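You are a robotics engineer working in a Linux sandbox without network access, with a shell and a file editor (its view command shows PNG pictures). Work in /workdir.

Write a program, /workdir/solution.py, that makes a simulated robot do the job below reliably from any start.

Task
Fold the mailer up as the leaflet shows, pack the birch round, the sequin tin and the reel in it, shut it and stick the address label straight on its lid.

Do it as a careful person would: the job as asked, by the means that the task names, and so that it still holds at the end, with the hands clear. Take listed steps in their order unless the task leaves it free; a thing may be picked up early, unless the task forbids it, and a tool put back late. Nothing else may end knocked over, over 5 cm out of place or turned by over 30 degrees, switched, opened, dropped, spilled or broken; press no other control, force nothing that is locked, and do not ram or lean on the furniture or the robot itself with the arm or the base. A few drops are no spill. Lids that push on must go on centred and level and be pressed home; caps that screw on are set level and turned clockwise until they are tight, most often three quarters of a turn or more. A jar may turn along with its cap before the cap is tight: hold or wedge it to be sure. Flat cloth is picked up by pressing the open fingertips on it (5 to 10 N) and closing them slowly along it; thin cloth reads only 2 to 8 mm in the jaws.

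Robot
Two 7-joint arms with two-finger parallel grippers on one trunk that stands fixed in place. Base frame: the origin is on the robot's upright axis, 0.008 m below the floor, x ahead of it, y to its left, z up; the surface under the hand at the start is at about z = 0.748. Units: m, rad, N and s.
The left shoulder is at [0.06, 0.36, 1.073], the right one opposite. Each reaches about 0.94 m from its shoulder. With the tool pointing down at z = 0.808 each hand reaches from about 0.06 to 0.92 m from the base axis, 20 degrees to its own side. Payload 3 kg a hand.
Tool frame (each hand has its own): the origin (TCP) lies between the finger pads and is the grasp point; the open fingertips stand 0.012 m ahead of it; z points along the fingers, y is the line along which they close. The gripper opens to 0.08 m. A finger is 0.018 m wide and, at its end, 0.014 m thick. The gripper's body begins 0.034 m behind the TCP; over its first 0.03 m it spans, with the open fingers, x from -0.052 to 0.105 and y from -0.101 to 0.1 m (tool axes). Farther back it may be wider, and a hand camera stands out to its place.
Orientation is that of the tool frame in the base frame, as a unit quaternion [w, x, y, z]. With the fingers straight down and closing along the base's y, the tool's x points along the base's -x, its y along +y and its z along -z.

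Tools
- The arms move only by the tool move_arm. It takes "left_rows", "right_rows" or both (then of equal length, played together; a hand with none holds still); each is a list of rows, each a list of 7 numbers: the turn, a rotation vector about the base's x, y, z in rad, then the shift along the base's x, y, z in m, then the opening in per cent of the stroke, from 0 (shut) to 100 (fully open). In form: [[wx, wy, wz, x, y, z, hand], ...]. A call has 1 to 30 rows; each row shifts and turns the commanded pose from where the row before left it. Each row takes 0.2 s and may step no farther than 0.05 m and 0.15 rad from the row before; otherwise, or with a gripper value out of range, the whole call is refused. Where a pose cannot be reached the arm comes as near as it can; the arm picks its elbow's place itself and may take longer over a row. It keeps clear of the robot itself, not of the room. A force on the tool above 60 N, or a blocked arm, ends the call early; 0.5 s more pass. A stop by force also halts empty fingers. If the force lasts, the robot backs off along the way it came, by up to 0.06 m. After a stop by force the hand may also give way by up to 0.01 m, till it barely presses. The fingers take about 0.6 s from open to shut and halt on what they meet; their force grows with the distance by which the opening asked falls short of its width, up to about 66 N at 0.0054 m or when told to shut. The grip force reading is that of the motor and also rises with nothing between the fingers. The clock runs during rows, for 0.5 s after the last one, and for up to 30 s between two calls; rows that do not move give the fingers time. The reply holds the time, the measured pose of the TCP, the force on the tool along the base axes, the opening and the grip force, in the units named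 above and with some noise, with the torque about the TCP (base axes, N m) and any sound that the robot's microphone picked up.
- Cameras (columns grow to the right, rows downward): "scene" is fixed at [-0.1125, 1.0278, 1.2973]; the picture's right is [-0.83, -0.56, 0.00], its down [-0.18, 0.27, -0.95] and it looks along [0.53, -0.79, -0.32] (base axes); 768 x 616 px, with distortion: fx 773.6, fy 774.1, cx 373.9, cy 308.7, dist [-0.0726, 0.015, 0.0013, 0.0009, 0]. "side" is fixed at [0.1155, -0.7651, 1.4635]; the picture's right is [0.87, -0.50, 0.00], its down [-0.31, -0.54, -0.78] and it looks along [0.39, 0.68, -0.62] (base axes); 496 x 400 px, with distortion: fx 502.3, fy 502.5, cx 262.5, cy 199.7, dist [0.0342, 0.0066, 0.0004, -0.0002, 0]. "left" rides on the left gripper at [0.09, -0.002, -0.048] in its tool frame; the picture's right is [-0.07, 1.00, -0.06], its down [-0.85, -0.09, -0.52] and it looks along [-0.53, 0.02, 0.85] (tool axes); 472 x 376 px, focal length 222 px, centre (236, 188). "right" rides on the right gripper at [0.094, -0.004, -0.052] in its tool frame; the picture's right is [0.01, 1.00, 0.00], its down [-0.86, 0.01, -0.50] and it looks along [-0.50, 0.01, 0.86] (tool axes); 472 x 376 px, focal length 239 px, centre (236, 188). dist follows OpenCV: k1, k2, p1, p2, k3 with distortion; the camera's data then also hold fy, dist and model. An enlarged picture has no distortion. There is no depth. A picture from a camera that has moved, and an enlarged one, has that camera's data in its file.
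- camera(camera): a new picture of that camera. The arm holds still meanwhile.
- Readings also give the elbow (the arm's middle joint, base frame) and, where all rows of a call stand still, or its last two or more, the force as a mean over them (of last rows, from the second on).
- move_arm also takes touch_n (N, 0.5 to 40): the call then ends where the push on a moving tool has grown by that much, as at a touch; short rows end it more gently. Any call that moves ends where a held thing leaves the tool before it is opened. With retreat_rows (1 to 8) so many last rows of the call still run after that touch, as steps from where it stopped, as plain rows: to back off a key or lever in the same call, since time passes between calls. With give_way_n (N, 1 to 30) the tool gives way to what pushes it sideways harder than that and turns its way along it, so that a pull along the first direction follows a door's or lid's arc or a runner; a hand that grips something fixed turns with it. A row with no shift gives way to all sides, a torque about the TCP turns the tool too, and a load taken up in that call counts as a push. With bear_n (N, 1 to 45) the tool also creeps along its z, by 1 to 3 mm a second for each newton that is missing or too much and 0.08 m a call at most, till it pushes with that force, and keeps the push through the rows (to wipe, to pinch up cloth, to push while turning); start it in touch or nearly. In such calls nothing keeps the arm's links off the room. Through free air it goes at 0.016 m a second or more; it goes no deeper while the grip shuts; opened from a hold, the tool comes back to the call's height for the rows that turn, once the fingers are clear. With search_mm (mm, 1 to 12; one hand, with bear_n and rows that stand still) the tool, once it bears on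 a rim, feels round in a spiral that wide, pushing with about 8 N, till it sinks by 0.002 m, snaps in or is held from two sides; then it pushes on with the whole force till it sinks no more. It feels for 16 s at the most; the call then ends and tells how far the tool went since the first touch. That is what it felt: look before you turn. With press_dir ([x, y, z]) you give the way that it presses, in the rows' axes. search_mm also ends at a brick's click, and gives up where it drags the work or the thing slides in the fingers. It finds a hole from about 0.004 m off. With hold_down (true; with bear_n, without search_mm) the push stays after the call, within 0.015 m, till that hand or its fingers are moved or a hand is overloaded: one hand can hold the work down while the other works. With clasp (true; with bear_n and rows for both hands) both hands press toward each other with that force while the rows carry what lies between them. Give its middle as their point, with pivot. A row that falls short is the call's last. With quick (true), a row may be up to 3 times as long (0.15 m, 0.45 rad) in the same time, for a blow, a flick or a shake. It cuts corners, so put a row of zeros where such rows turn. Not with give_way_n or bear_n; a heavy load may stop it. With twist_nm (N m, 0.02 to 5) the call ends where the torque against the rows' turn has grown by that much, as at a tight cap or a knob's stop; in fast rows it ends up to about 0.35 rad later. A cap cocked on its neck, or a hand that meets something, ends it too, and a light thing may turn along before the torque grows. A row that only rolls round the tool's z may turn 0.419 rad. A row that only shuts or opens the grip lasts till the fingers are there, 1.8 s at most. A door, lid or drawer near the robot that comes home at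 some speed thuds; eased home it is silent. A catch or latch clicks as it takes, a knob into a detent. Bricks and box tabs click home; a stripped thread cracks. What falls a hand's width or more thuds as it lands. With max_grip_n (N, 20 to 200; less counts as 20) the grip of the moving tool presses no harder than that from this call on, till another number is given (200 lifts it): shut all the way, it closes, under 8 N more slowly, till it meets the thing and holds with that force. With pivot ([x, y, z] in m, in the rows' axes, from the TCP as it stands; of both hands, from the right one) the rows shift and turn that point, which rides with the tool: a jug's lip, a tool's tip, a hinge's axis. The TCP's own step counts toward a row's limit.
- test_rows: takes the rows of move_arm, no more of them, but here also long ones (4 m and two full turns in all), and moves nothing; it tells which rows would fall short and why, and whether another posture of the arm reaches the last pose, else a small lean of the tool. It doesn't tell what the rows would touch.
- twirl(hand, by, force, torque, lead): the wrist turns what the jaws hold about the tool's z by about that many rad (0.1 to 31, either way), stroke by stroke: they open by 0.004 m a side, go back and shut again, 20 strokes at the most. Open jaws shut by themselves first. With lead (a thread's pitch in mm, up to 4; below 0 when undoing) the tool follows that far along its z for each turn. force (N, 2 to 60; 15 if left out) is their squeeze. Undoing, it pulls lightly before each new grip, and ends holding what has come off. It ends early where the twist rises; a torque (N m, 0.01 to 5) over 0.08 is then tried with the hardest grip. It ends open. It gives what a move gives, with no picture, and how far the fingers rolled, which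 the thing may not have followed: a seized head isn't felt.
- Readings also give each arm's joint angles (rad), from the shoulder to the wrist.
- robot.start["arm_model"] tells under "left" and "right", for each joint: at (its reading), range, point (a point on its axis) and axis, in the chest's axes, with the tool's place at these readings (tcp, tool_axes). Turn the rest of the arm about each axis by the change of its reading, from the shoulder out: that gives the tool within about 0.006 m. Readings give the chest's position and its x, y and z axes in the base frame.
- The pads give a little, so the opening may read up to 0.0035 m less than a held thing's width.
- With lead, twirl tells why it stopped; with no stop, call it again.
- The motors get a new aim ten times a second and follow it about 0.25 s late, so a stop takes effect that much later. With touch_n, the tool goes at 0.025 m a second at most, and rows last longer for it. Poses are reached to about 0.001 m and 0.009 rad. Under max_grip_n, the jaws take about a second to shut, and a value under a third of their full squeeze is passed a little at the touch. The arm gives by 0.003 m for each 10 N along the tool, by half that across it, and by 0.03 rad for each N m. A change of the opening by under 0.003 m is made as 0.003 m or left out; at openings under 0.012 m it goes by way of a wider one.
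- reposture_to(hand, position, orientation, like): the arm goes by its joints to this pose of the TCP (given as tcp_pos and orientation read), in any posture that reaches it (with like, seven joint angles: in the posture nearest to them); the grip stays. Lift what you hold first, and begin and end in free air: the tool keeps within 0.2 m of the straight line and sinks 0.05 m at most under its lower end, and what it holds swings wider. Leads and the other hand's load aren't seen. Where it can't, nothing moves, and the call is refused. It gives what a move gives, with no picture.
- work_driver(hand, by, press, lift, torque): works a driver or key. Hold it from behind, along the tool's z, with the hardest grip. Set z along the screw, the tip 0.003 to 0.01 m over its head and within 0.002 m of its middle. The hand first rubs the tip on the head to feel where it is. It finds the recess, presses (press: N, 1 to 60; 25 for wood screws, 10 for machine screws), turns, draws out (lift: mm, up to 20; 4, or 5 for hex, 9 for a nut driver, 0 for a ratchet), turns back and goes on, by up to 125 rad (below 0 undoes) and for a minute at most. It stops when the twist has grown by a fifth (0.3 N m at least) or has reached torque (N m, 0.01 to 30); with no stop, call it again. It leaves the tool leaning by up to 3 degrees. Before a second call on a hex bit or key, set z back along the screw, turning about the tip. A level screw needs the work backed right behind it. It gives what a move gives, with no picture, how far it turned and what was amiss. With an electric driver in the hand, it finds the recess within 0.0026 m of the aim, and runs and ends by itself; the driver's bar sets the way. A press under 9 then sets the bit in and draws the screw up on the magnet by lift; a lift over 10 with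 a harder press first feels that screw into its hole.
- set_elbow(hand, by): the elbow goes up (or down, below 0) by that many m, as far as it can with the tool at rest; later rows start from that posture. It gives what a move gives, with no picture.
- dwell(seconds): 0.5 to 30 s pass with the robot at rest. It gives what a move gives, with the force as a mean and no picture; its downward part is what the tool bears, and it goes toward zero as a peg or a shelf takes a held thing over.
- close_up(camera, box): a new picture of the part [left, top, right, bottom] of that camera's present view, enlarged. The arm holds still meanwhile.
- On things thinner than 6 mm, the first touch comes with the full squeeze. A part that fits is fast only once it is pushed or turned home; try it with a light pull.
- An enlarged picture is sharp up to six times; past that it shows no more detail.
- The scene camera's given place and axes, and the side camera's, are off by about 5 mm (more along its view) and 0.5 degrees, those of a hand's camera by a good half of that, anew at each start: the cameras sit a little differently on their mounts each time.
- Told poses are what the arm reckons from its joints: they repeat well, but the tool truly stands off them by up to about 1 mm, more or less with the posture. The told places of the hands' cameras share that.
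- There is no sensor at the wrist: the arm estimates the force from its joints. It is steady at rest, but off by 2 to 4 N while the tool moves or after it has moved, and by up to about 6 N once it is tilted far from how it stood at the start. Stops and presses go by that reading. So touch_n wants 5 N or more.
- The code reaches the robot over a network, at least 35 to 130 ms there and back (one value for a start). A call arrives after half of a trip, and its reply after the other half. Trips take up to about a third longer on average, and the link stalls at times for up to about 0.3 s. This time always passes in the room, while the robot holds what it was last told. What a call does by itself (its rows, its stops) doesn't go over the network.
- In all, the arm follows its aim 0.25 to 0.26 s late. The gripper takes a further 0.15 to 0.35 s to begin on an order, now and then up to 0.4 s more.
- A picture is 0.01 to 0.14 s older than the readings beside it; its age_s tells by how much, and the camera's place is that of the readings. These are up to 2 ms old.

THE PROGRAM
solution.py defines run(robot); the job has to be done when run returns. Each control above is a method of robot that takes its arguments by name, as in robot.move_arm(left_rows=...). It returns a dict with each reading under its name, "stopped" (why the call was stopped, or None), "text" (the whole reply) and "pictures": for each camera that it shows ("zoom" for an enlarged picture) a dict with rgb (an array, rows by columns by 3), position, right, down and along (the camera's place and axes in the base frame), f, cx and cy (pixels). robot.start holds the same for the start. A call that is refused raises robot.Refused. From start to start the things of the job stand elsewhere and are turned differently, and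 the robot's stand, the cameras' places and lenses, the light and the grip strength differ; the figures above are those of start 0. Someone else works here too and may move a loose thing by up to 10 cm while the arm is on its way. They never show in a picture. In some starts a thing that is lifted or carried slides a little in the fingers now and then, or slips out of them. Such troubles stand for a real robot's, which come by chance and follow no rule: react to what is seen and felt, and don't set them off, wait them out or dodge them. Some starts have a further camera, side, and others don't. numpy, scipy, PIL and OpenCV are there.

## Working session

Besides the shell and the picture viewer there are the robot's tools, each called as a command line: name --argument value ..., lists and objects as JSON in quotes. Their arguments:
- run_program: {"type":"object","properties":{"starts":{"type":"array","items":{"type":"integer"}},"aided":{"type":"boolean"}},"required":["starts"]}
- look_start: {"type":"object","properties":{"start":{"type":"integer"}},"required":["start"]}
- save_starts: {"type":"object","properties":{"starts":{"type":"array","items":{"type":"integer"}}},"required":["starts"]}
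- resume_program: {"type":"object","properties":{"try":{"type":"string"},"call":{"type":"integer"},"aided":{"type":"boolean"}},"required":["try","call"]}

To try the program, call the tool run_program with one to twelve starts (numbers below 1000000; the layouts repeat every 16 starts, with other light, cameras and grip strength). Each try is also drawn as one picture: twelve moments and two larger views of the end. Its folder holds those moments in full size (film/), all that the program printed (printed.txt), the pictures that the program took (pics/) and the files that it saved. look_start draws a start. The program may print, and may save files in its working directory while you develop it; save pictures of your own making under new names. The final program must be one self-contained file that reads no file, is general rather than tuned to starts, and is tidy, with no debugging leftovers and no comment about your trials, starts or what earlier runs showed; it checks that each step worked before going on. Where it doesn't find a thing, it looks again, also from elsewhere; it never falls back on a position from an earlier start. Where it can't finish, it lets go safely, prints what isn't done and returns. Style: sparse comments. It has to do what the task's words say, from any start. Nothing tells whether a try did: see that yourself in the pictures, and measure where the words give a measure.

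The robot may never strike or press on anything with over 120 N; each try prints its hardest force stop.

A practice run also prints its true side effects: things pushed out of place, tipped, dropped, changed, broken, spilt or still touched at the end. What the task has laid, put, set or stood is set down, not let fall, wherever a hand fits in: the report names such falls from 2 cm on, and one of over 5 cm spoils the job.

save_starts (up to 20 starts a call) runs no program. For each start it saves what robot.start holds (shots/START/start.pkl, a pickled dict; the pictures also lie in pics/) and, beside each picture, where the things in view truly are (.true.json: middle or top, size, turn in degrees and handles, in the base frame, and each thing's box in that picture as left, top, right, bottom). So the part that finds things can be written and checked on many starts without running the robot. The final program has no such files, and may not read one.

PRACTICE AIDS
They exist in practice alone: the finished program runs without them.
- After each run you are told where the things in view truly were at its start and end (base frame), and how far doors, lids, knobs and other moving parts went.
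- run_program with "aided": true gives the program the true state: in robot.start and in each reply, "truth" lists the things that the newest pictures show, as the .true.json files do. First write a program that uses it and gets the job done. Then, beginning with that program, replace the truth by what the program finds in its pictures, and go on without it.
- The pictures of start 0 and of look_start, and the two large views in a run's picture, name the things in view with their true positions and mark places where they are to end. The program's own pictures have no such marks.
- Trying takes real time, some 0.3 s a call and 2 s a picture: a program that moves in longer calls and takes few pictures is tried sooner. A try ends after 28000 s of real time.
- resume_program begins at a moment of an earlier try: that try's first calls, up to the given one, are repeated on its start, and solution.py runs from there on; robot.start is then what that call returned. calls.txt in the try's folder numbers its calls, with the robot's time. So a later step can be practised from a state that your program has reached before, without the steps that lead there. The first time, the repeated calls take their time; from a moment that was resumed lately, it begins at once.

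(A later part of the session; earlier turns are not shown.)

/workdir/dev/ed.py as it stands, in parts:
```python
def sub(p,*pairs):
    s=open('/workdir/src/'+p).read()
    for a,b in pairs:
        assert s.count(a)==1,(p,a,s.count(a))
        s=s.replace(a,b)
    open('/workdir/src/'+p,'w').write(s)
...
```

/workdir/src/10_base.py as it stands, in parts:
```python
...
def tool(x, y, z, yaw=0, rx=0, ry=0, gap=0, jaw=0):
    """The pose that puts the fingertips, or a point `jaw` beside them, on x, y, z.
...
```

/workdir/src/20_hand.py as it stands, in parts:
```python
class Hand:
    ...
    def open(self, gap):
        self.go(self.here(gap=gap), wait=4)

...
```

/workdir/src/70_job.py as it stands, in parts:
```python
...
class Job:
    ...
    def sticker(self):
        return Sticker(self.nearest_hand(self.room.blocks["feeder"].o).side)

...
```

```bash
cd /workdir && cat src/70_job.py; cat dev/tail.py dev/l.sh
```

```text
class GiveUp(Exception):
    """A step failed too often."""


GOODS = {"birch round": (1, 0, -1), "sequin tin": (-0.3, -0.7, 1), "reel": (-0.5, 1, -0.5)}
SLOTS = np.array([(-42, -21, 13), (45, -24, -13), (3, 14, 0)])


class Job:
    def __init__(self, robot):
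        self.hands = {k: Hand(robot, k) for k in SIDES}
        self.mailer = Mailer(500, 0, -90, 742)
        self.room = None
        self.hold = None
        self.view = None

    def attempt(self, what, action, *arguments, tries=3, keep_hold=False):
        for again in range(tries):
            try:
                if again and not keep_hold:
                    self.recover()
                return action(*arguments)
            except Trouble as trouble:
                print(f"{what}: {trouble}")
        raise GiveUp(what)

    def recover(self):
        self.let_go()
        if self.room:
            self.find_mailer()

    def let_go(self):
        """Opens both hands a little, lifts them straight off and parks them."""
        hands = sorted(self.hands.values(), key=lambda hand: bool(self.hold) and hand.side == self.hold.side)
        self.hold = None
        for hand in 2 * hands:
            hand.reply, hand.frame = hand.robot.dwell(seconds=0.5), self.mailer
            if hand.tip[2] < 200:
                with suppress(Trouble):
                    hand.open(min(80, hand.width + 15))
                    hand.rise(240)
        self.mailer.settle()
        for hand in hands:
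            self.park(hand)

    @property
    def table(self):
        return Frame(z=self.mailer.z)

    @property
    def headroom(self):
        return max(125, self.mailer.shape()[:, 2].max() + 35)

    def park(self, hand):
        pose = tool(400, self.mailer.spot[1] - hand.side * 340, 240, -90, gap=hand.aim.gap)
        if norm(self.table.place(pose).p - hand.aim.p) > 60:
            hand.travel(self.table, pose, self.headroom)
            if abs(hand.reading("joint angles")[2]) > 0.5:
                hand.reposture(pose)

    def look(self, hand):
        picture = hand.robot.camera(camera=hand.name)["pictures"][hand.name]
        return View(picture, hand, hand.measured(), self.hands[-hand.side].measured())

    def look_at(self, hand, point, heading, height):
        """A view of a point on the table, looking down and along `heading`."""
        at = np.array(point[:2]) + (90 - 0.35 * (height + 60)) * np.array([cos(heading), sin(heading)])
        arm = at - hand.shoulder[:2]
        at = hand.shoulder[:2] + unit(arm) * np.clip(norm(arm), 300, 730)
        hand.travel(self.table, tool(max(at[0], 330), at[1], height, heading - 90, gap=80), self.headroom)
        return self.look(hand)

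    def nearest_hand(self, point):
        return min(self.hands.values(), key=lambda hand: norm(hand.shoulder[:2] - point[:2]))

    def survey(self):
        self.attempt("finding the things", self.look_around, iter((0, 120, -120)))

    def look_around(self, shifts):
        """Finds the blank, calibrates the hands' cameras on it and maps what stands round it."""
        mailer, shift = self.mailer, next(shifts)
        views = [self.look_at(hand, (440, hand.aim.p[1] + shift), 0, 330) for hand in self.hands.values()]
        search_mailer(mailer, views, 400, 180)
        for k, hand in self.hands.items():
            self.park(self.hands[-k])
            views += [self.look_at(hand, mailer.out([0, 70, 0]), k * heading + shift / 10, height)
                      for heading, height in ((-50, 270), (20, 240), (100, 240))]
            hand.mount = np.zeros(6)
        fit_mailer(mailer, views, list(self.hands.values()))
        if min(fit_mailer(mailer, part) for part in (views[:3], views[3:6], views[6:])) < 0.55:
            raise Trouble("the blank is not seen in one place")
        middle = np.array([600, mailer.spot[1], mailer.z])
        board, label, foot = (find_plate(views, plate, middle, 700) for plate in (BOARD, LABEL, LEAFLET_FOOT))
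        if not foot:
            raise Trouble("the leaflet is not seen")
        label = self.inspect(LABEL, label.o if label else middle - 400 * Y)
        board = self.inspect(BOARD, board.o if board else middle + 400 * Y, views)
        self.room = Room(mailer, self.hands, {
            "board": Block(board.spot, (*board.size[:2], 26)),
            "feeder": Block((*label.out([0, 15, 0])[:2], label.spot[2]), (120, 144, 77)),
            "leaflet": Block((*foot.out([0, 75, 0])[:2], foot.spot[2]), (425, 200, 265))})

    def inspect(self, plate, where, earlier=()):
        """Finds the board or the label from close by, and looks further round if it is not there."""
        hand = self.nearest_hand(where)
        self.park(self.hands[-hand.side])
        for height, dx in ((220, 0), (330, -80), (330, 100)):
            views = [self.look_at(hand, where + dx * X, hand.side * heading, height - lower)
                     for heading, lower in ((60, 0), (0, 40))]
            found = find_plate([*earlier, *views], plate, np.array([*where[:2], self.mailer.z]), height + 80)
            if found:
                return found
        raise Trouble("the board or the label is not seen")

    def locate(self, views, panels, reaches):
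        """Updates the mailer's place and the angles of the given panels."""
        mailer = self.mailer
        spot, angles = mailer.spot, dict(mailer.angles)
        for reach in reaches:
            for _ in range(2 * bool(reach)):
                search_mailer(mailer, views, reach, 40)
            if reach:
                fit_mailer(mailer, views)
            for key in panels:
                scan_angle(mailer, views, key)
            if fit_mailer(mailer, views) > 0.48:
                return
            mailer.spot = spot
            mailer.angles.update(angles)
        raise Trouble("the mailer does not look as expected")

    def sight(self, hand, panels=()):
        self.view = self.look(hand)
        self.locate([self.view], panels, (0, 120))

    def find_mailer(self):
        views = []
        for k, hand in self.hands.items():
            self.park(self.hands[-k])
            views.append(self.look_at(hand, self.mailer.out([k * 60, 0, 0]), k * 45, 260))
        loose = [key for key in PANELS if key[0] not in ("floor", "strip") and key not in self.mailer.locked]
        self.locate(views, loose, (150, 0))

    def approach(self, hand, pose, height=125, over=None):
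        """Brings a hand over a pose on the mailer, and follows the mailer if it has moved."""
        for _ in range(3):
            hand.travel(self.mailer, raised(pose, height), over or self.headroom)
            before = self.mailer.out(pose.p)
            self.sight(hand)
            if norm(self.mailer.out(pose.p) - before) < 12:
                return hand.go(raised(pose, height))
        raise Trouble("the mailer does not stay in place")

    def release(self):
        if self.hold:
            hand, kind, self.hold = self.hands[self.hold.side], self.hold.kind, None
            if kind == "pinch":
                hand.open(30)
            hand.rise(max(125, hand.tip[2] + 90))
            self.mailer.settle()

    def take(self, hold):
        """Takes this hold on the mailer, unless it is held so already."""
        if hold == self.hold:
            return
        hand, pose = self.hands[hold.side], tool(*hold.place)
        self.release()
        self.park(self.hands[-hold.side])
        self.approach(hand, pose)
        self.hold = hold
        if hold.kind == "pinch":
            self.pinch_front(hand, pose)
        else:
            hand.go(pose)
            hand.bear(25 if hold.kind == "press" else 20)

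    def pinch_front(self, hand, pose):
        """Grips the front wall, also if it leans; the palm rights a mailer that has tipped back."""
        R, t = folded(self.mailer.angles)["front", 0]
        astray = (R @ PANELS["front", 0].outline[0] + t - PANELS["front", 0].hinge)[1]
        pose = Pose(pose.p - 11 * Z * (self.mailer.angles["floor", 0] > 5), pose.R, min(80, pose.gap + abs(astray)))
        beside = pose._replace(p=pose.p + 0.7 * astray * Y)
        hand.go(raised(beside, 125), beside, pose, step=15)
        if not 1.2 < hand.close() < 5:
            raise Trouble("the front wall is not between the fingers")
        self.mailer.angles["floor", 0] = 0

    def arrange(self, needs, hold=None, following=()):
        """Slides the mailer by its front wall to where a step can be done, and takes the hold for it."""
        for _ in range(3):
            goal, strain = self.room.best_spot(needs, following)
            if norm(goal - self.mailer.spot) > 1:
                self.slide(goal, hold)
            if hold:
                self.take(hold)
            else:
                self.release()
            if self.room.strain(self.mailer.spot, needs)[0] < min(strain + 1, 4):
                return
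        raise Trouble("there is no room for the hands")

    def slide(self, goal, wanted):
        options = []
        for k in SIDES:
            hold = pinch(k, 12 * bool(self.mailer.locked))
            way, strain = self.room.way(goal, needs_of(hold, []))
            options.append((strain - 0.3 * (hold in (wanted, self.hold)), k, hold, way))
        _, k, hold, way = min(options)
        before = self.mailer.spot.copy()
        self.take(hold)
        self.park(self.hands[-k])
        if norm(self.mailer.spot - before) > 5:
            way, _ = self.room.way(goal, needs_of(hold, []))
        hand = self.hands[k]
        grip, lifted = hand.here(), hand.here(z=2)
        if (way[-1][1] - before[1]) * k > 60:
            self.hands[-k].go(self.hands[-k].here(y=way[-1][1] - before[1]), step=45)
        hand.frame = self.table
        try:
            hand.go(*[Frame(*spot).place(lifted) for spot in (self.mailer.spot, *way)],
                    Frame(*way[-1]).place(grip), step=9, wait=1)
        finally:
            p, R, _ = hand.measured()
            yaw = attitude(R)[1] - attitude(grip.R)[1]
            self.mailer.spot = np.array([*(p - turn(Z, yaw) @ grip.p)[:2], wrap(yaw + 90) - 90])
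            hand.frame = self.mailer
        if hand.width < 1.2:
            raise Trouble("the front wall slipped out of the fingers")

    def bend(self, step):
        hand, angles = self.hands[-step.hold.side], self.mailer.angles
        self.approach(hand, step.start)
        reached = step.fold(hand, angles[step.key])
        angles[step.key] = step.rest - 0.62 * (step.top - reached)
        # The front wall's ears spring outward as it is bent over.
        ears = [key for key, panel in PANELS.items() if panel.parent == step.key]
        angles.update(dict.fromkeys(ears, -30 * (reached > 150)))
        self.sight(hand, [step.key, *ears])

    def crease(self, step, following=()):
        for done in range(4):
            short = step.rest - self.mailer.angles[step.key]
            if short < 4:
                return
            if done == 3:
                raise Trouble("it does not stay up")
            if done and short < 30:
                step.top = min(170, step.top + short / 0.62)
            self.arrange(step.needs, step.hold, following)
            self.bend(step)

    def first_crease(self):
        """The blank can only be slid by its front wall, so that is raised where it lies, as far as there is room."""
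        steps, angles = front_creases(), self.mailer.angles
        if angles["front", 0] < 48:
            step = min(steps, key=lambda step: self.room.strain(self.mailer.spot, step.needs)[0])
            self.take(step.hold)
            self.level(self.hands[step.hold.side].tip[2] - CARD)
            self.bend(step)
        if angles["front", 0] < 48:
            raise Trouble("it does not stay up")
        self.crease(min(steps[:2], key=lambda step: self.room.best_spot(step.needs)[1]))

    def level(self, error):
        """Corrects the table's height by touch; the cameras were calibrated against the old one."""
        if abs(error) > 12:
            raise Trouble("the holding hand is not on the blank")
        self.mailer.z += error
        for hand in self.hands.values():
            hand.mount[2] -= error

    def first_side(self, wall):
        """One hand raises the back wall by a lid wing and holds it while the other locks a side."""
        k, angles = wall.k, self.mailer.angles
        hand, holder = self.hands[k], self.hands[-k]
        self.arrange(self.first_side_needs(wall), pinch(k))
        now = (angles["back", 0], angles["back", 0] + angles["lid", 0])
        grip = wing_grip(-k, *now, gap=30)
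        clear = grip._replace(p=grip.p - 70 * grip.R[:, 2])
        self.approach(holder, clear, max(125, clear.p[2]))
        holder.go(clear, grip._replace(p=grip.p + 5 * Z))
        holder.go(grip._replace(gap=13), step=3, wait=3)
        if not 1.2 < holder.close() < 5:
            raise Trouble("the wing is not between the fingers")
        stages = [now] + [s for s in ((12, 15), (32, 30), (60, 35), (80, 30)) if s[0] > now[0]] + [(95, 10)]
        holder.go(*[wing_grip(-k, *s) for a, b in zip(stages, stages[1:]) for s in np.linspace(a, b, 6)[1:]], step=10)
        holder.robot.dwell(seconds=6)
        holder.go(*[wing_grip(-k, 95, lid) for lid in (14, 19, 24, 28)], step=10, wait=1)
        holder.bear(20, np.array([0, -sin(18), -cos(18)]))
        self.release()
        angles["floor", 0], angles["back", 0], angles["lid", 0] = 0, 90, -65
        self.hold = Hold(-k, "pinch", None)
        self.lock(wall)
        self.release()
        angles["lid", 0] = -47
        self.park(holder)

    @staticmethod
    def first_side_needs(wall):
        grips = [(-wall.k, wing_grip(-wall.k, *stage)) for stage in ((0, 0), (91, 28))]
        return Needs(grips + [(wall.k, pose) for pose in wall.poses], wall.rests + [(-wall.k * 87, 60)])

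    def second_side(self, wall):
        hold = pinch(-wall.k, 12)
        self.arrange(needs_of(hold, wall.poses, wall.rests), hold)
        self.lock(wall)

    def lock(self, wall):
        hand, angles = self.hands[wall.k], self.mailer.angles
        parts = [(name, wall.k) for name in ("outer", "strip", "inner", "front ear", "back ear")]
        for _ in range(3):
            self.approach(hand, wall.start)
            done = wall.roll(hand) and wall.lock(hand)
            hand.open(max(20, hand.width))
            hand.rise(125)
            angles.update(zip(parts, (90, 90, 90, 90, 90) if done else (38, 5, 50, 85, 85)))
            self.sight(hand, parts[:1])
            if angles[parts[0]] > 80:
                self.mailer.locked |= {("front", 0), ("back", 0), *parts}
                return
        raise Trouble("the side wall springs open")

    def fold(self):
        self.attempt("folding the front wall", self.first_crease)
        steps = min(map(other_creases, SIDES), key=lambda steps: self.room.best_spot(steps[0].needs)[1])
        for i, step in enumerate(steps):
            self.attempt(f"creasing the {step.key[0]}", self.crease, step, [s.needs for s in steps[i + 1:i + 4]])
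        wall = min(map(SideWall, SIDES), key=lambda wall: self.room.best_spot(self.first_side_needs(wall))[1])
< truncated lines 329-391 >
...     """Takes the round thing that has most of this colour, and returns the pose of the grasp."""
        mailer = self.mailer
        disc, *others = sorted(self.find_goods(hand), key=lambda disc: -disc.tone @ colour)
        x, y, top = self.table.into(disc.top)
        blocks = [Block((*other.top[:2], bearing(other.top - disc.top)), (2 * other.radius, other.radius, 26))
                  for other in others]
        blocks += [Block(mailer.spot, (200, 126, 72)), self.room.blocks["leaflet"], self.room.blocks["feeder"],
                   Block((*mailer.out(105 * Y)[:2], mailer.spot[2]), (178, 106, 200))]
        grasp = tool(0, 0, top - 9.5, gap=min(80, 2 * disc.radius + 24))
        spots = grid([x], [y], mailer.spot[2] + np.arange(-180, 180, 5))
        cost = self.room.arm_strain(spots, [(hand.side, grasp)]) + crowding(spots, hand_shape(grasp), blocks)
        yaw = spots[(cost + abs(spots[:, 2] - mailer.spot[2]) / 300).argmin(), 2]
        hand.travel(self.table, tool(x, y, top + 30, yaw, gap=80), min(hand.tip[2], self.headroom))
        near = find_discs([self.look(hand)], disc.top, 48)
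        if not near or norm(near[0].top - disc.top) > 8:
            raise Trouble("it is no longer where it was")
        grasp = Frame(*(near[0].top + disc.top)[:2] / 2, yaw).place(grasp)
        hand.go(raised(grasp, top + 8))
        if hand.go(grasp, step=5, touch_n=10) and hand.tip[2] > top - 5:
            raise Trouble("a finger came down on it")
        if not 32 < hand.close(25) < 66:
            raise Trouble("it is not between the fingers")
        return grasp

    def carry(self, hand, grasp, x, y, lean):
        width, over = hand.width, self.clearance(hand)
        try:
            hand.go(hand.here(z=30), step=10)
            hand.frame = self.mailer
            beside = np.clip(hand.here().p[0], -215, 215)
            hand.rise(over)
            hand.go(*hand.route(tool(beside, -30, over)), tool(x, -30, over, ry=lean), step=25)
            self.sight(hand)
            hand.go(tool(x, y, 90, ry=lean), tool(x, y, 45, ry=lean), step=12)
            hand.go(tool(x, y, 6, ry=lean), step=3, touch_n=6)
        except Trouble:
            if hand.width > 30 and hand.close(25) > 30:
                hand.travel(self.table, grasp._replace(p=grasp.p + 15 * Z, gap=0), self.headroom)
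                hand.go(grasp._replace(gap=0), step=3, touch_n=8)
            raise
        hand.open(width + 9)
        hand.go(tool(x, y, 90, gap=width + 9), tool(x, y, 110, gap=width + 9))

    def choose_lid(self):
        lids = [Lid(k) for k in SIDES]
        for lid in lids:
            lid.needs = lid.needs._replace(also=self.sticker.needs)
        return min(lids, key=lambda lid: self.room.strain(self.mailer.spot, lid.needs)[0] / 100
                   + self.room.best_spot(lid.needs)[1])

    def shut(self):
        self.attempt("shutting the lid", self.shut_lid)

    def shut_lid(self):
        lid, angles = self.choose_lid(), self.mailer.angles
        hand = self.hands[lid.k]
        if angles["lid", 0] < 68:
            self.arrange(lid.needs, lid.hold)
            self.approach(hand, lid.start, 250)
            lid.shut(hand, angles["lid", 0])
            angles["lid", 0] = 88
            hand.rise(150)
            self.release()
        self.seat_lid(hand)

    def seat_lid(self, hand):
        """Looks whether the lid stays shut, and wedges it again if it stands ajar."""
        self.park(self.hands[-hand.side])
        for _ in range(4):
            hand.travel(self.mailer, tool(hand.side * 70, 60, 200, hand.side * 90, gap=80), 150)
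            self.sight(hand, [("lid", 0)])
            angle = self.mailer.angles["lid", 0] = lid_angle(self.mailer, self.view)
            if angle > 86:
                return
            if angle < 68:
                break
            self.wedge_lid(hand)
        raise Trouble("the lid does not stay shut")

    def wedge_lid(self, hand):
        hand.travel(self.mailer, tool(-45, -20, 100, hand.side * 90), 150)
        hand.close()
        Lid.wedge(hand)

    def label(self):
        sticker = self.attempt("taking the label", self.take_label)
        self.lay_label(sticker)
        self.attempt("pressing the label down", self.press_label, sticker)

    def take_label(self):
        feeder = self.room.blocks["feeder"]
        hand, label = self.nearest_hand(feeder.o), self.inspect(LABEL, feeder.o)
        frame = Frame(*label.spot, self.mailer.z)
        hand.travel(frame, tool(0, -15, 135, hand.side * 90, gap=80), 150)
        label = find_plate([self.look(hand)], LABEL._replace(slack=(4, 4, 0.5)), frame.o, 110)
        if not label or norm(label.spot - frame.spot) > 8:
            raise Trouble("it is no longer where it was")
        frame.spot = (frame.spot + label.spot) / 2
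        for sticker in (Sticker(hand.side, lean) for lean in (35, 25, 15)):
            if hand.reaches(*sticker.reach, *sticker.peel):
                sticker.take(hand)
                left = find_plate([self.look(hand)], LABEL, frame.o, 110)
                if left and norm(left.spot - frame.spot) < 5:
                    raise Trouble("it is still on the feeder")
                return sticker
        raise Trouble("it is out of reach")

    def aim_label(self, sticker):
        """Holds the label over the lid while the other hand looks how it hangs."""
        hand, watcher = self.hands[sticker.k], self.hands[-sticker.k]
        self.park(watcher)
        hand.travel(self.mailer, tool(*sticker.place[:2], 215, sticker.k * 90), 215)
        hand.go(sticker.hover, step=10, wait=4)
        views, before = [], Frame(*self.mailer.spot, self.mailer.z)
        for pose in sticker.watch:
            watcher.travel(before, pose, 215)
            views.append(self.look(watcher))
        self.locate(views, (), (0, 120))
        if norm(self.mailer.spot - before.spot) > 15:
            raise Trouble("the mailer has moved")
        return sticker.measure(before, views)

    def lay_label(self, sticker):
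        hand = self.hands[sticker.k]
        hand.go(tool(0, 30, 215, sticker.k * 90))
        edge, skew = self.attempt("aiming the label", self.aim_label, sticker, tries=4, keep_hold=True)
        try:
            sticker.lay(hand, edge, skew)
            sticker.leave(hand, self.hands[-sticker.k])
        except Trouble as trouble:
            print(f"laying the label: {trouble}")
            self.recover()

    def press_label(self, sticker):
        hand = self.hands[sticker.k]
        self.park(self.hands[-sticker.k])
        self.approach(hand, tool(*sticker.place, gap=80), 150)
        for dy in (42, 0, -30, -46):
            dab = tool(*sticker.place + dy * Y, gap=28)
            hand.go(raised(dab, 115), raised(dab, 80))
            hand.go(raised(dab, 62), step=1.5, touch_n=8)
            hand.robot.dwell(seconds=1)
            hand.go(raised(dab, 115))
        self.wedge_lid(hand)
        self.seat_lid(hand)
        side = self.view
        self.approach(hand, tool(*sticker.place + 40 * Y, gap=80), 170)
        label = find_plate([side, self.view], LABEL._replace(size=(76, 114, 72), slack=(4, 4, 1)), self.mailer.o, 140)
        if not label or abs(wrap(label.spot[2] - self.mailer.spot[2], 180)) > 5:
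            raise Trouble("it is not seen lying straight on the lid")



# ---- development tail ----
import json, pickle, time, traceback, builtins
np.set_printoptions(precision=1, suppress=True, linewidth=220)
LOG = open("log.txt", "w")
TRUTH, FRESH, NCALL = {}, set(), [0]
def log(*a): builtins.print(NCALL[0], *a, file=LOG, flush=True)
def print(*a): log("PRINT", *a); builtins.print(*[str(x)[:150] for x in a])
NAMES = {("front", 0): "front wall", ("back", 0): "back wall", ("lid", 0): "lid", ("flap", 0): "tuck flap"}
for _k, _s in ((-1, "left"), (1, "right")):
    for _a, _b in (("front ear", "front ear"), ("back ear", "back ear"), ("wing", "lid wing"), ("outer", "outer wall"), ("strip", "wall top"), ("inner", "inner wall")):
        NAMES[_a, _k] = f"{_s} {_b}"
AB = {k: "".join(w[0] for w in n.split()).upper() for k, n in NAMES.items()}
def note(r):
    for t in r.get("truth") or []:
        old = TRUTH.get(t["name"])
        if old and not t["name"].startswith("mailer") and "centre" in t and t["name"] in ("leaflet", "label feeder", "goods board") and norm(np.subtract(old["centre"], t["centre"])) > .0025:
            log("MOVED", t["name"], old["centre"], t["centre"])
        TRUTH[t["name"]] = t
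    FRESH.clear(); FRESH.update(t["name"] for t in r.get("truth") or [])
def true_angles(): return {k: TRUTH["mailer " + n]["now"] for k, n in NAMES.items() if "mailer " + n in TRUTH}
def true_spot(n="mailer"): t = TRUTH[n]; return np.array([t["centre"][0] * 1e3, t["centre"][1] * 1e3, t["yaw"]])
DEFAULTS = {'arm_model': {'left': {'point': [[0.06, 0.36, 0.0]], 'range': [[-2.86234, 2.86234], [-1.72788, 1.72788], [-2.86234, 2.86234], [0.10472, 3.03687], [-2.86234, 2.86234], [-0.57596, 3.12414], [-3.64774, 2.07694]]}, 'right': {'point': [[0.06, -0.36, 0.0]], 'range': [[-2.86234, 2.86234], [-1.72788, 1.72788], [-2.86234, 2.86234], [0.10472, 3.03687], [-2.86234, 2.86234], [-0.57596, 3.12414], [-3.64774, 2.07694]]}}, 'chest position': [0, 0, 1.073]}
class Spy:
    def __init__(s, robot): s.r, s.start, s.Refused, s.last, s.job = robot, {**DEFAULTS, **robot.start}, robot.Refused, {}, None; note(robot.start)
    def __getattr__(s, name):
        def call(**kw):
            r = getattr(s.r, name)(**kw); NCALL[0] += 1; note(r); s.reply = r
            if name in ("move_arm", "reposture_to"):
                h = [x for x in s.job.hands.values() if x.name + "_rows" in kw or kw.get("hand") == x.name][0]
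                keep, h.reply = h.reply, r
                A = true_angles(); ch = " ".join(f"{AB[k]}={a:.0f}" for k, a in A.items() if abs(a - s.last.get(k, 0)) > 2.5)
                s.last.update({k: a for k, a in A.items() if abs(a - s.last.get(k, 0)) > 2.5})
                who = [f.name for f in traceback.extract_stack()[:-1] if f.name not in ("go", "<lambda>")][-1]
                extra = [l[:170] for l in r["text"].split("\n") if l.startswith("heard") or "out of reach" in l or l.startswith("stopped") and "as was asked" not in l]
                M = f'M{true_spot().astype(int)}t{TRUTH["mailer"]["tilt"]}' if "mailer" in TRUTH else ""
                log(f". {who} {h.name[0]}{h.tip} F{h.force.round().astype(int)} w{h.width:.1f}", M, ch, *extra, "q", h.reading("joint angles"))
                h.reply = keep
            return r
        return call
_init, _look, _attempt = Job.__init__, Job.look, Job.attempt
def init(self, robot): _init(self, robot); robot.job = self
def state(j): return dict(spot=j.mailer.spot.copy(), z=j.mailer.z, angles=dict(j.mailer.angles), locked=set(j.mailer.locked), mounts={k: h.mount.copy() for k, h in j.hands.items()},
    hold=j.hold and tuple(j.hold), gaps={k: h.aim.gap for k, h in j.hands.items()}, room=j.room and (j.room.table, {n: (b.spot, b.size) for n, b in j.room.blocks.items()}))
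def look(self, hand):
    v = _look(self, hand)
    pic = dict(hand.robot.reply["pictures"][hand.name]); pic["rgb"] = cv2.imencode(".png", np.asarray(pic["rgb"]))[1]
    pickle.dump(dict(picture=pic, side=hand.side, own=tuple(hand.measured()), other=tuple(self.hands[-hand.side].measured()), truth=dict(TRUTH), fresh=set(FRESH),
        who=[f.name for f in traceback.extract_stack()[-5:-1]], **state(self)), open(f"v{NCALL[0]:03d}.pkl", "wb"))
    return v
def attempt(self, what, *a, **k):
    log("==", what, f"cpu {time.process_time():.0f}"); STATES[NCALL[0]] = state(self); pickle.dump(STATES, open("states.pkl", "wb"))
    return _attempt(self, what, *a, **k)
STATES = {}
_fit, _best, _way = fit_mailer, Room.best_spot, Room.way
def fit_mailer(m, views, hands=()):
    q = _fit(m, views, hands); A = true_angles()
    if "mailer" in TRUTH: log(f"  fit {q:.2f} err", np.r_[(m.spot - true_spot())[:2], wrap(m.spot[2] - true_spot()[2])], " ".join(f"{AB[k]}:{m.angles[k]:.0f}/{a:.0f}" for k, a in A.items() if abs(m.angles[k] - a) > 3 and "mailer " + NAMES[k] in FRESH))
    else: log(f"  fit {q:.2f}", m.spot, " ".join(f"{AB[k]}={a:.0f}" for k, a in m.angles.items() if a and k in AB and k not in m.locked))
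    return q
def best(self, *a):
    r = _best(self, *a); log("  spot", r[0], f"{r[1]:.2f}", "stay" if norm(r[0] - self.mailer.spot) < 1 else ""); return r
def way(self, *a):
    r = _way(self, *a); log("  way", len(r[0]), f"{r[1]:.2f}"); return r
Room.best_spot, Room.way = best, way
Job.__init__, Job.look, Job.attempt = init, look, attempt
_run = run
def run(robot):
    try: main(Spy(robot))
    except Exception as e: log(traceback.format_exc()); raise SystemExit(repr(e)[:100])
    finally: json.dump(TRUTH, open("truth.json", "w")); log("end", f"cpu {time.process_time():.0f}")
main = _run
def restore(robot, st):
    j = Job(robot); m = j.mailer; m.spot, m.z = np.array(st["spot"]), st["z"]; m.angles.update(st["angles"]); m.locked = set(st["locked"])
    for k, h in j.hands.items(): h.mount = np.array(st["mounts"][k]); h.frame = m; h.aim = h.aim._replace(gap=st["gaps"][k])
    j.hold = st["hold"] and Hold(*st["hold"])
    j.room = Room(m, j.hands, {n: Block(*b) for n, b in st["room"][1].items()}); j.room.table = np.array(st["room"][0])
    return j
_discs, _plate, _measure = find_discs, find_plate, Sticker.measure
def find_discs(views, middle, half):
    r = _discs(views, middle, half); o = ""
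    for d in r:
        o += f" | s{d.score:.2f} r{d.radius:.0f}"
        ts = [(norm(np.array(TRUTH[n]["centre"][:2]) * 1e3 - d.top[:2]), n) for n in GOODS if n in TRUTH]
        if ts and min(ts)[0] < 15: t = TRUTH[min(ts)[1]]; o += f" {min(ts)[1][:4]} {d.top - np.r_[t['centre'][:2], t['foot_top_z'][1]] * 1e3}"
        else: o += f" at {d.top.round()}"
    log("  discs", o); return r
def find_plate(views, plate, *a):
    r = _plate(views, plate, *a)
    log("  plate", plate.size, r and (r.spot - true_spot("address label") if plate.size[0] == 76 and "address label" in TRUTH else r.spot), r and r.size); return r
def measure(self, frame, views):
    r = _measure(self, frame, views); t = TRUTH.get("address label")
    log("  hanging", r, t and (frame.into(np.array(t["centre"]) * 1e3), t["yaw"] - frame.spot[2], t["foot_top_z"][0] * 1e3 - frame.z)); return r
Sticker.measure = measure
_lid = lid_angle
def lid_angle(m, v):
    r = _lid(m, v); log("  lid", r, true_angles().get(("lid", 0))); return r
#!/bin/bash
# short view of a log: l.sh RUN [from [to]]; V=1 shows the moves too
f=$(ls -d /workdir/runs/$1* | head -1)/log.txt
awk -v a=${2:-0} -v b=${3:-99999} '($1+0>=a && $1+0<=b) || ($1!~/^[0-9]+$/ && b>9999)' $f | if [ -z "$V" ]; then grep -v '^[0-9]* \. .*t0  *q \[' | sed -E 's/^([0-9]+) \. ([a-z_]+) ([lr])\[.*\]t([0-9]+) /\1 \2 \3 t\4 /; s/ t0 / /'; else cat; fi | if [ -z "$Q" ]; then sed 's/ *q \[.*//'; else cat; fi | tr -s ' ' | sed 's/\[ /[/g'
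```

```bash
cd /workdir && sed -n 322,395p src/70_job.py; cat dev/b.sh dev/res.sh dev/ed.py
```

```text
    def fold(self):
        self.attempt("folding the front wall", self.first_crease)
        steps = min(map(other_creases, SIDES), key=lambda steps: self.room.best_spot(steps[0].needs)[1])
        for i, step in enumerate(steps):
            self.attempt(f"creasing the {step.key[0]}", self.crease, step, [s.needs for s in steps[i + 1:i + 4]])
        wall = min(map(SideWall, SIDES), key=lambda wall: self.room.best_spot(self.first_side_needs(wall))[1])
        self.attempt("locking the first side wall", self.first_side, wall)
        self.attempt("locking the second side wall", self.second_side, SideWall(-wall.k))

    @property
    def sticker(self):
        return Sticker(self.nearest_hand(self.room.blocks["feeder"].o).side)

    def pack(self):
        for count, name in enumerate(GOODS, 1):
            self.attempt(f"packing the {name}", self.pack_one, GOODS[name], count, tries=6)

    def pack_one(self, colour, count):
        hand = self.nearest_hand(self.room.blocks["board"].o)
        needs = Needs([(hand.side, tool(x, y, 8, ry=lean, gap=70)) for x, y, lean in SLOTS],
                      PANELS["floor", 0].outline[:, :2], [(hand.side * 200, y, 0) for y in (-60, 50, 160)])
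        if count == 1:
            self.arrange(needs._replace(also=self.choose_lid().needs))
        self.park(self.hands[-hand.side])
        free = self.free_slots(hand)
        if len(SLOTS) - len(free) < count:
            self.carry(hand, self.pick(hand, colour), *SLOTS[free[0]])
            if len(SLOTS) - len(self.free_slots(hand)) < count:
                raise Trouble("it is not seen in the box")

    def clearance(self, hand):
        """How high a hand has to pass on its way to the box: low if the open lid is not in the way."""
        x, y, _ = self.mailer.into(hand.aim.p)
        return 95 if hand.side * x > 205 or y < 25 else self.headroom

    def free_slots(self, hand):
        """Looks into the box, and slides what lies astray there to a slot, out of the lid's way."""
        for _ in range(4):
            self.approach(hand, tool(0, 14, 0, gap=80), 135, abs(self.mailer.into(hand.aim.p)[0]) < 60 and 110)
            discs = [self.mailer.into(disc.top) for disc in find_discs([self.view], self.mailer.out(19 * Z), 130)]
            discs = np.reshape([(x, y) for x, y, _ in discs if abs(x) < 80 and abs(y) < 50][:len(SLOTS)], (-1, 2))
            astray = norm(discs[:, None] - SLOTS[:, :2], axis=2)
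            pairs = list(zip(*linear_sum_assignment(astray ** 2)))
            worst = max(pairs, key=lambda pair: astray[pair], default=None)
            if not pairs or astray[worst] < 10:
                break
            hand.go(tool(*discs[worst[0]], 90), tool(*discs[worst[0]], 42))
            hand.go(tool(*discs[worst[0]], 14), step=2, touch_n=6)
            hand.go(tool(*SLOTS[worst[1], :2], hand.tip[2]), step=3, bear_n=6, wait=1)
            hand.rise(110)
        return sorted(set(range(len(SLOTS))) - {slot for _, slot in pairs})

    def find_goods(self, hand):
        """The goods outside the box: on their board or, failing that, round it and round the box."""
        mailer, board = self.mailer, self.room.blocks["board"].o + self.mailer.z * Z
        for middle, height in ((board, 170), ((board + mailer.o) / 2, 260), (board, 320), (mailer.o - 100 * X, 280),
                               (mailer.o + hand.side * 100 * Y, 320)):
            views = [self.look_at(hand, middle, hand.side * heading, height) for heading in (60, -10)]
            discs = []
            for disc in [disc for top in (25, 16) for disc in find_discs(views, middle + top * Z, height + 60)]:
                outside = (abs(mailer.into(disc.top)[:2]) > (110, 75)).any()
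                if outside and all(norm(disc.top - other.top) > 25 for other in discs):
                    discs.append(disc)
            if discs:
                return discs
        raise Trouble("it is not seen")

    def pick(self, hand, colour):
        """Takes the round thing that has most of this colour, and returns the pose of the grasp."""
        mailer = self.mailer
        disc, *others = sorted(self.find_goods(hand), key=lambda disc: -disc.tone @ colour)
        x, y, top = self.table.into(disc.top)
        blocks = [Block((*other.top[:2], bearing(other.top - disc.top)), (2 * other.radius, other.radius, 26))
#!/bin/bash
# builds solution.py with the development tail and whatever comes on stdin
cd /workdir; cat src/*.py dev/tail.py - > solution.py; python3 -m py_compile solution.py
#!/bin/bash
# res.sh RUN CALL 'python statements using j' : builds a program that goes on from that state
cd /workdir; python3 - "$1" "$2" "$3" <<'PY' | dev/b.sh
import sys,glob,pickle,base64,os
d=glob.glob(f'runs/{sys.argv[1]}*')[0]; n=int(sys.argv[2]); S=pickle.load(open(d+'/states.pkl','rb'))
st=S[n] if n in S else {k:v for k,v in pickle.load(open(f'{d}/v{n:03d}.pkl','rb')).items() if k in('spot','z','angles','locked','mounts','hold','gaps','room')}
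print(f"import base64\ndef main(robot):\n    j = restore(robot, pickle.loads(base64.b64decode({base64.b64encode(pickle.dumps(st))!r})))\n    {sys.argv[3]}")
PY
def sub(p,*pairs):
    s=open('/workdir/src/'+p).read()
    for a,b in pairs:
        assert s.count(a)==1,(p,a,s.count(a))
        s=s.replace(a,b)
    open('/workdir/src/'+p,'w').write(s)
def between(p,a,b,new):
    s=open('/workdir/src/'+p).read(); i=s.index(a); j=s.index(b,i) if b else len(s); open('/workdir/src/'+p,'w').write(s[:i]+new+s[j:])
```

```bash
cd /workdir && python3 - <<'E'
exec(open('dev/ed.py').read())
sub('70_job.py',("tool(*sticker.place + 40 * Y, gap=80), 170)","tool(*sticker.place, gap=80), 190)"))
E
dev/b.sh </dev/null && echo ok
```

```text
ok
```

run_program --starts '[99,101,102,103,105,107,108,109,110,111]' --aided true

```text
start 99: the program ran to its end; ended at 704 s after 278 calls; force stops 0; side effects: none; picture: runs/071_start99/film.png
truly, at the start (base frame, m): mailer middle [0.418, 0.022, 0.743], turned -72.0 degrees; birch round middle [0.579, 0.367, 0.759], turned -135.0 degrees; mailer inside top [0.422, 0.024, 0.745], turned -72.0 degrees; sequin tin middle [0.49, 0.406, 0.759], turned 164.0 degrees; reel middle [0.414, 0.447, 0.758], turned -114.0 degrees; address label middle [0.517, -0.366, 0.817], turned -85.0 degrees; goods board middle [0.508, 0.391, 0.746], turned 68.0 degrees; mailer right back ear middle [0.546, -0.065, 0.743], turned to 0.0 degrees (shut 90.0, open 0.0); mailer right outer wall middle [0.459, -0.104, 0.743], turned to 0.0 degrees (shut 90.0, open 0.0); mailer back wall middle [0.509, 0.052, 0.743], turned to -0.0 degrees (shut 90.0, open 0.0); mailer right wall top middle [0.471, -0.14, 0.743], turned to 0.0 degrees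 (shut 90.0, open 0.0); mailer right inner wall middle [0.482, -0.175, 0.743], turned to 0.0 degrees (shut 90.0, open 0.0); mailer right front ear middle [0.366, -0.123, 0.743], turned to -0.0 degrees (shut 90.0, open 0.0); mailer right lid wing middle [0.634, -0.026, 0.743], turned to 0.0 degrees (shut 90.0, open 0.0); mailer front wall middle [0.327, -0.007, 0.743], turned to 0.0 degrees (shut 90.0, open 0.0); mailer lid middle [0.599, 0.081, 0.743], turned to -0.0 degrees (shut 90.0, open 0.0)
truly, at the end (base frame, m): mailer middle [0.468, 0.001, 0.755], turned -91.0 degrees; birch round middle [0.579, 0.367, 0.759], turned -135.0 degrees; mailer inside top [0.472, 0.001, 0.756], turned -91.0 degrees; sequin tin middle [0.49, 0.406, 0.759], turned 164.0 degrees; reel middle [0.414, 0.447, 0.758], turned -114.0 degrees; address label middle [0.517, -0.366, 0.817], turned -85.0 degrees; label feeder middle [0.543, -0.364, 0.779], turned -85.0 degrees; mailer right inner wall middle [0.468, -0.196, 0.78], turned to 44.8 degrees (shut 90.0, open 0.0); goods board middle [0.508, 0.391, 0.746], turned 68.0 degrees; mailer left wall top middle [0.481, 0.151, 0.803], turned to 45.6 degrees (shut 90.0, open 0.0); mailer left inner wall middle [0.485, 0.128, 0.831], turned to 46.0 degrees (shut 90.0, open 0.0); mailer right wall top middle [0.464, -0.169, 0.755], turned to 0.9 degrees (shut 90.0, open 0.0); mailer left outer wall middle [0.475, 0.126, 0.777], turned to 41.6 degrees (shut 90.0, open 0.0); mailer right front ear middle [0.437, -0.096, 0.795], turned to 84.0 degrees (shut 90.0, open 0.0); mailer left front ear middle [0.442, 0.1, 0.795], turned to 84.8 degrees (shut 90.0, open 0.0); mailer right outer wall middle [0.465, -0.132, 0.755], turned to 0.2 degrees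 (shut 90.0, open 0.0)
truly, parts that move: mailer right back ear turns from 90 (shut) to 0 (open) degrees: 0 at the start, 0 to 143.8 on the way, 84.8 at the end; mailer right outer wall turns from 90 (shut) to 0 (open) degrees: 0 at the start, 0 to 6.1 on the way, 0.2 at the end; mailer back wall turns from 90 (shut) to 0 (open) degrees: -0 at the start, -0.1 to 92.2 on the way, 42.5 at the end; mailer right wall top turns from 90 (shut) to 0 (open) degrees: 0 at the start, -0.1 to 12.6 on the way, 0.9 at the end; mailer right inner wall turns from 90 (shut) to 0 (open) degrees: 0 at the start, 0 to 79.8 on the way, 44.8 at the end; mailer right front ear turns from 90 (shut) to 0 (open) degrees: -0 at the start, -58.7 to 142.5 on the way, 84 at the end; mailer right lid wing turns from 90 (shut) to 0 (open) degrees: 0 at the start, 0 to 155.7 on the way, 89.7 at the end; mailer front wall turns from 90 (shut) to 0 (open) degrees: 0 at the start, 0 to 155.1 on the way, 88 at the end
locking the second side wall: the mailer does not look as expected
locking the second side wall: the mailer does not look as expected
locking the second side wall: the mailer does not look as expected
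Gave up at locking the second side wall. Not done: fold the mailer, pack the goods, shut the lid, stick the label on.

start 101: the program ran to its end; ended at 985 s after 406 calls; force stops 0; side effects: none; picture: runs/071_start101/film.png
truly, at the start (base frame, m): mailer middle [0.522, 0.213, 0.751], turned -161.0 degrees; birch round middle [0.486, 0.455, 0.766], turned 70.0 degrees; mailer inside top [0.523, 0.209, 0.752], turned -161.0 degrees; sequin tin middle [0.566, 0.461, 0.766], turned 172.0 degrees; reel middle [0.631, 0.481, 0.766], turned 67.0 degrees; address label middle [0.646, -0.224, 0.824], turned -59.0 degrees; mailer right back ear middle [0.436, 0.084, 0.751], turned to 0.0 degrees (shut 90.0, open 0.0); mailer right front ear middle [0.375, 0.263, 0.751], turned to -0.0 degrees (shut 90.0, open 0.0); mailer front wall middle [0.491, 0.303, 0.751], turned to 0.0 degrees (shut 90.0, open 0.0); mailer right lid wing middle [0.476, -0.004, 0.751], turned to 0.0 degrees (shut 90.0, open 0.0); goods board middle [0.561, 0.479, 0.753], turned -79.0 degrees; mailer right wall top middle [0.36, 0.158, 0.751], turned to -0.0 degrees (shut 90.0, open 0.0); mailer right outer wall middle [0.396, 0.17, 0.751], turned to -0.0 degrees (shut 90.0, open 0.0); mailer right inner wall middle [0.325, 0.146, 0.751], turned to -0.0 degrees (shut 90.0, open 0.0); mailer back wall middle [0.553, 0.121, 0.751], turned to -0.0 degrees (shut 90.0, open 0.0); mailer lid middle [0.583, 0.032, 0.751], turned to 0.0 degrees (shut 90.0, open 0.0)
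truly, at the end (base frame, m): mailer middle [0.51, 0.181, 0.764], turned -90.0 degrees; birch round middle [0.486, 0.455, 0.766], turned 70.0 degrees; mailer inside top [0.514, 0.181, 0.764], turned -90.0 degrees; sequin tin middle [0.566, 0.461, 0.766], turned 172.0 degrees; reel middle [0.631, 0.481, 0.766], turned 67.0 degrees; address label middle [0.646, -0.224, 0.824], turned -59.0 degrees; mailer left inner wall middle [0.515, 0.379, 0.788], turned to 43.3 degrees (shut 90.0, open 0.0); mailer right wall top middle [0.522, 0.037, 0.818], turned to 35.8 degrees (shut 90.0, open 0.0); goods board middle [0.561, 0.479, 0.753], turned -79.0 degrees; mailer left wall top middle [0.51, 0.352, 0.764], turned to 1.0 degrees (shut 90.0, open 0.0); mailer right inner wall middle [0.525, 0.068, 0.835], turned to 71.2 degrees (shut 90.0, open 0.0); mailer left front ear middle [0.484, 0.279, 0.803], turned to 83.8 degrees (shut 90.0, open 0.0); mailer right front ear middle [0.484, 0.084, 0.803], turned to 86.6 degrees (shut 90.0, open 0.0); mailer right outer wall middle [0.516, 0.06, 0.789], turned to 49.5 degrees (shut 90.0, open 0.0); mailer left outer wall middle [0.51, 0.314, 0.764], turned to 0.2 degrees (shut 90.0, open 0.0); label feeder middle [0.668, -0.21, 0.787], turned -59.0 degrees
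truly, parts that move: mailer right back ear turns from 90 (shut) to 0 (open) degrees: 0 at the start, 0 to 143.5 on the way, 86 at the end; mailer right front ear turns from 90 (shut) to 0 (open) degrees: -0 at the start, -21.3 to 143 on the way, 86.6 at the end; mailer front wall turns from 90 (shut) to 0 (open) degrees: 0 at the start, 0 to 153 on the way, 89.7 at the end; mailer right lid wing turns from 90 (shut) to 0 (open) degrees: 0 at the start, 0 to 156 on the way, 92.3 at the end; mailer right wall top turns from 90 (shut) to 0 (open) degrees: -0 at the start, -0 to 73.4 on the way, 35.8 at the end; mailer right outer wall turns from 90 (shut) to 0 (open) degrees: -0 at the start, -0 to 90.5 on the way, 49.5 at the end; mailer right inner wall turns from 90 (shut) to 0 (open) degrees: -0 at the start, -0 to 138.2 on the way, 71.2 at the end; mailer back wall turns from 90 (shut) to 0 (open) degrees: -0 at the start, -0 to 92.2 on the way, 45.5 at the end
locking the first side wall: the mailer does not look as expected
locking the first side wall: the mailer does not look as expected
locking the second side wall: the mailer does not look as expected
locking the second side wall: the mailer does not look as expected
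locking the second side wall: the mailer does not look as expected
Gave up at locking the second side wall. Not done: fold the mailer, pack the goods, shut the lid, stick the label on.

start 102: the program ran to its end; ended at 847 s after 345 calls; force stops 0; side effects: none; picture: runs/071_start102/film.png
truly, at the start (base frame, m): mailer middle [0.595, -0.121, 0.747], turned -104.0 degrees; birch round middle [0.786, 0.267, 0.763], turned -108.0 degrees; mailer inside top [0.599, -0.122, 0.749], turned -104.0 degrees; sequin tin middle [0.804, 0.346, 0.763], turned 124.0 degrees; reel middle [0.776, 0.152, 0.763], turned -89.0 degrees; address label middle [0.594, -0.47, 0.821], turned -65.0 degrees; mailer right back ear middle [0.657, -0.263, 0.747], turned to 0.0 degrees (shut 90.0, open 0.0); mailer right outer wall middle [0.563, -0.25, 0.747], turned to 0.0 degrees (shut 90.0, open 0.0); mailer back wall middle [0.688, -0.145, 0.747], turned to -0.0 degrees (shut 90.0, open 0.0); mailer right wall top middle [0.553, -0.287, 0.747], turned to 0.0 degrees (shut 90.0, open 0.0); mailer left front ear middle [0.533, 0.021, 0.747], turned to -0.0 degrees (shut 90.0, open 0.0); mailer left inner wall middle [0.646, 0.08, 0.747], turned to 0.0 degrees (shut 90.0, open 0.0); mailer right lid wing middle [0.753, -0.278, 0.747], turned to 0.0 degrees (shut 90.0, open 0.0); mailer right inner wall middle [0.544, -0.323, 0.747], turned to 0.0 degrees (shut 90.0, open 0.0); mailer left wall top middle [0.637, 0.044, 0.747], turned to 0.0 degrees (shut 90.0, open 0.0); mailer lid middle [0.78, -0.168, 0.747], turned to -0.0 degrees (shut 90.0, open 0.0)
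truly, at the end (base frame, m): mailer middle [0.528, -0.108, 0.769], turned -112.0 degrees; birch round middle [0.786, 0.267, 0.763], turned -108.0 degrees; mailer inside top [0.531, -0.11, 0.769], turned -112.0 degrees; sequin tin middle [0.804, 0.346, 0.763], turned 124.0 degrees; reel middle [0.776, 0.152, 0.763], turned -89.0 degrees; address label middle [0.594, -0.47, 0.821], turned -65.0 degrees; mailer right inner wall middle [0.462, -0.295, 0.793], turned to 44.3 degrees (shut 90.0, open 0.0); label feeder middle [0.618, -0.459, 0.783], turned -65.0 degrees; mailer right wall top middle [0.464, -0.267, 0.77], turned to 1.0 degrees (shut 90.0, open 0.0); mailer left inner wall middle [0.613, 0.021, 0.85], turned to 45.7 degrees (shut 90.0, open 0.0); mailer left front ear middle [0.545, -0.011, 0.812], turned to 86.5 degrees (shut 90.0, open 0.0); mailer left wall top middle [0.6, 0.024, 0.817], turned to 0.9 degrees (shut 90.0, open 0.0); mailer right outer wall middle [0.478, -0.232, 0.77], turned to 0.0 degrees (shut 90.0, open 0.0); mailer right front ear middle [0.472, -0.192, 0.813], turned to 82.6 degrees (shut 90.0, open 0.0); mailer left outer wall middle [0.581, 0.003, 0.792], turned to 44.5 degrees (shut 90.0, open 0.0); mailer front wall middle [0.486, -0.091, 0.823], turned to 90.1 degrees (shut 90.0, open 0.0)
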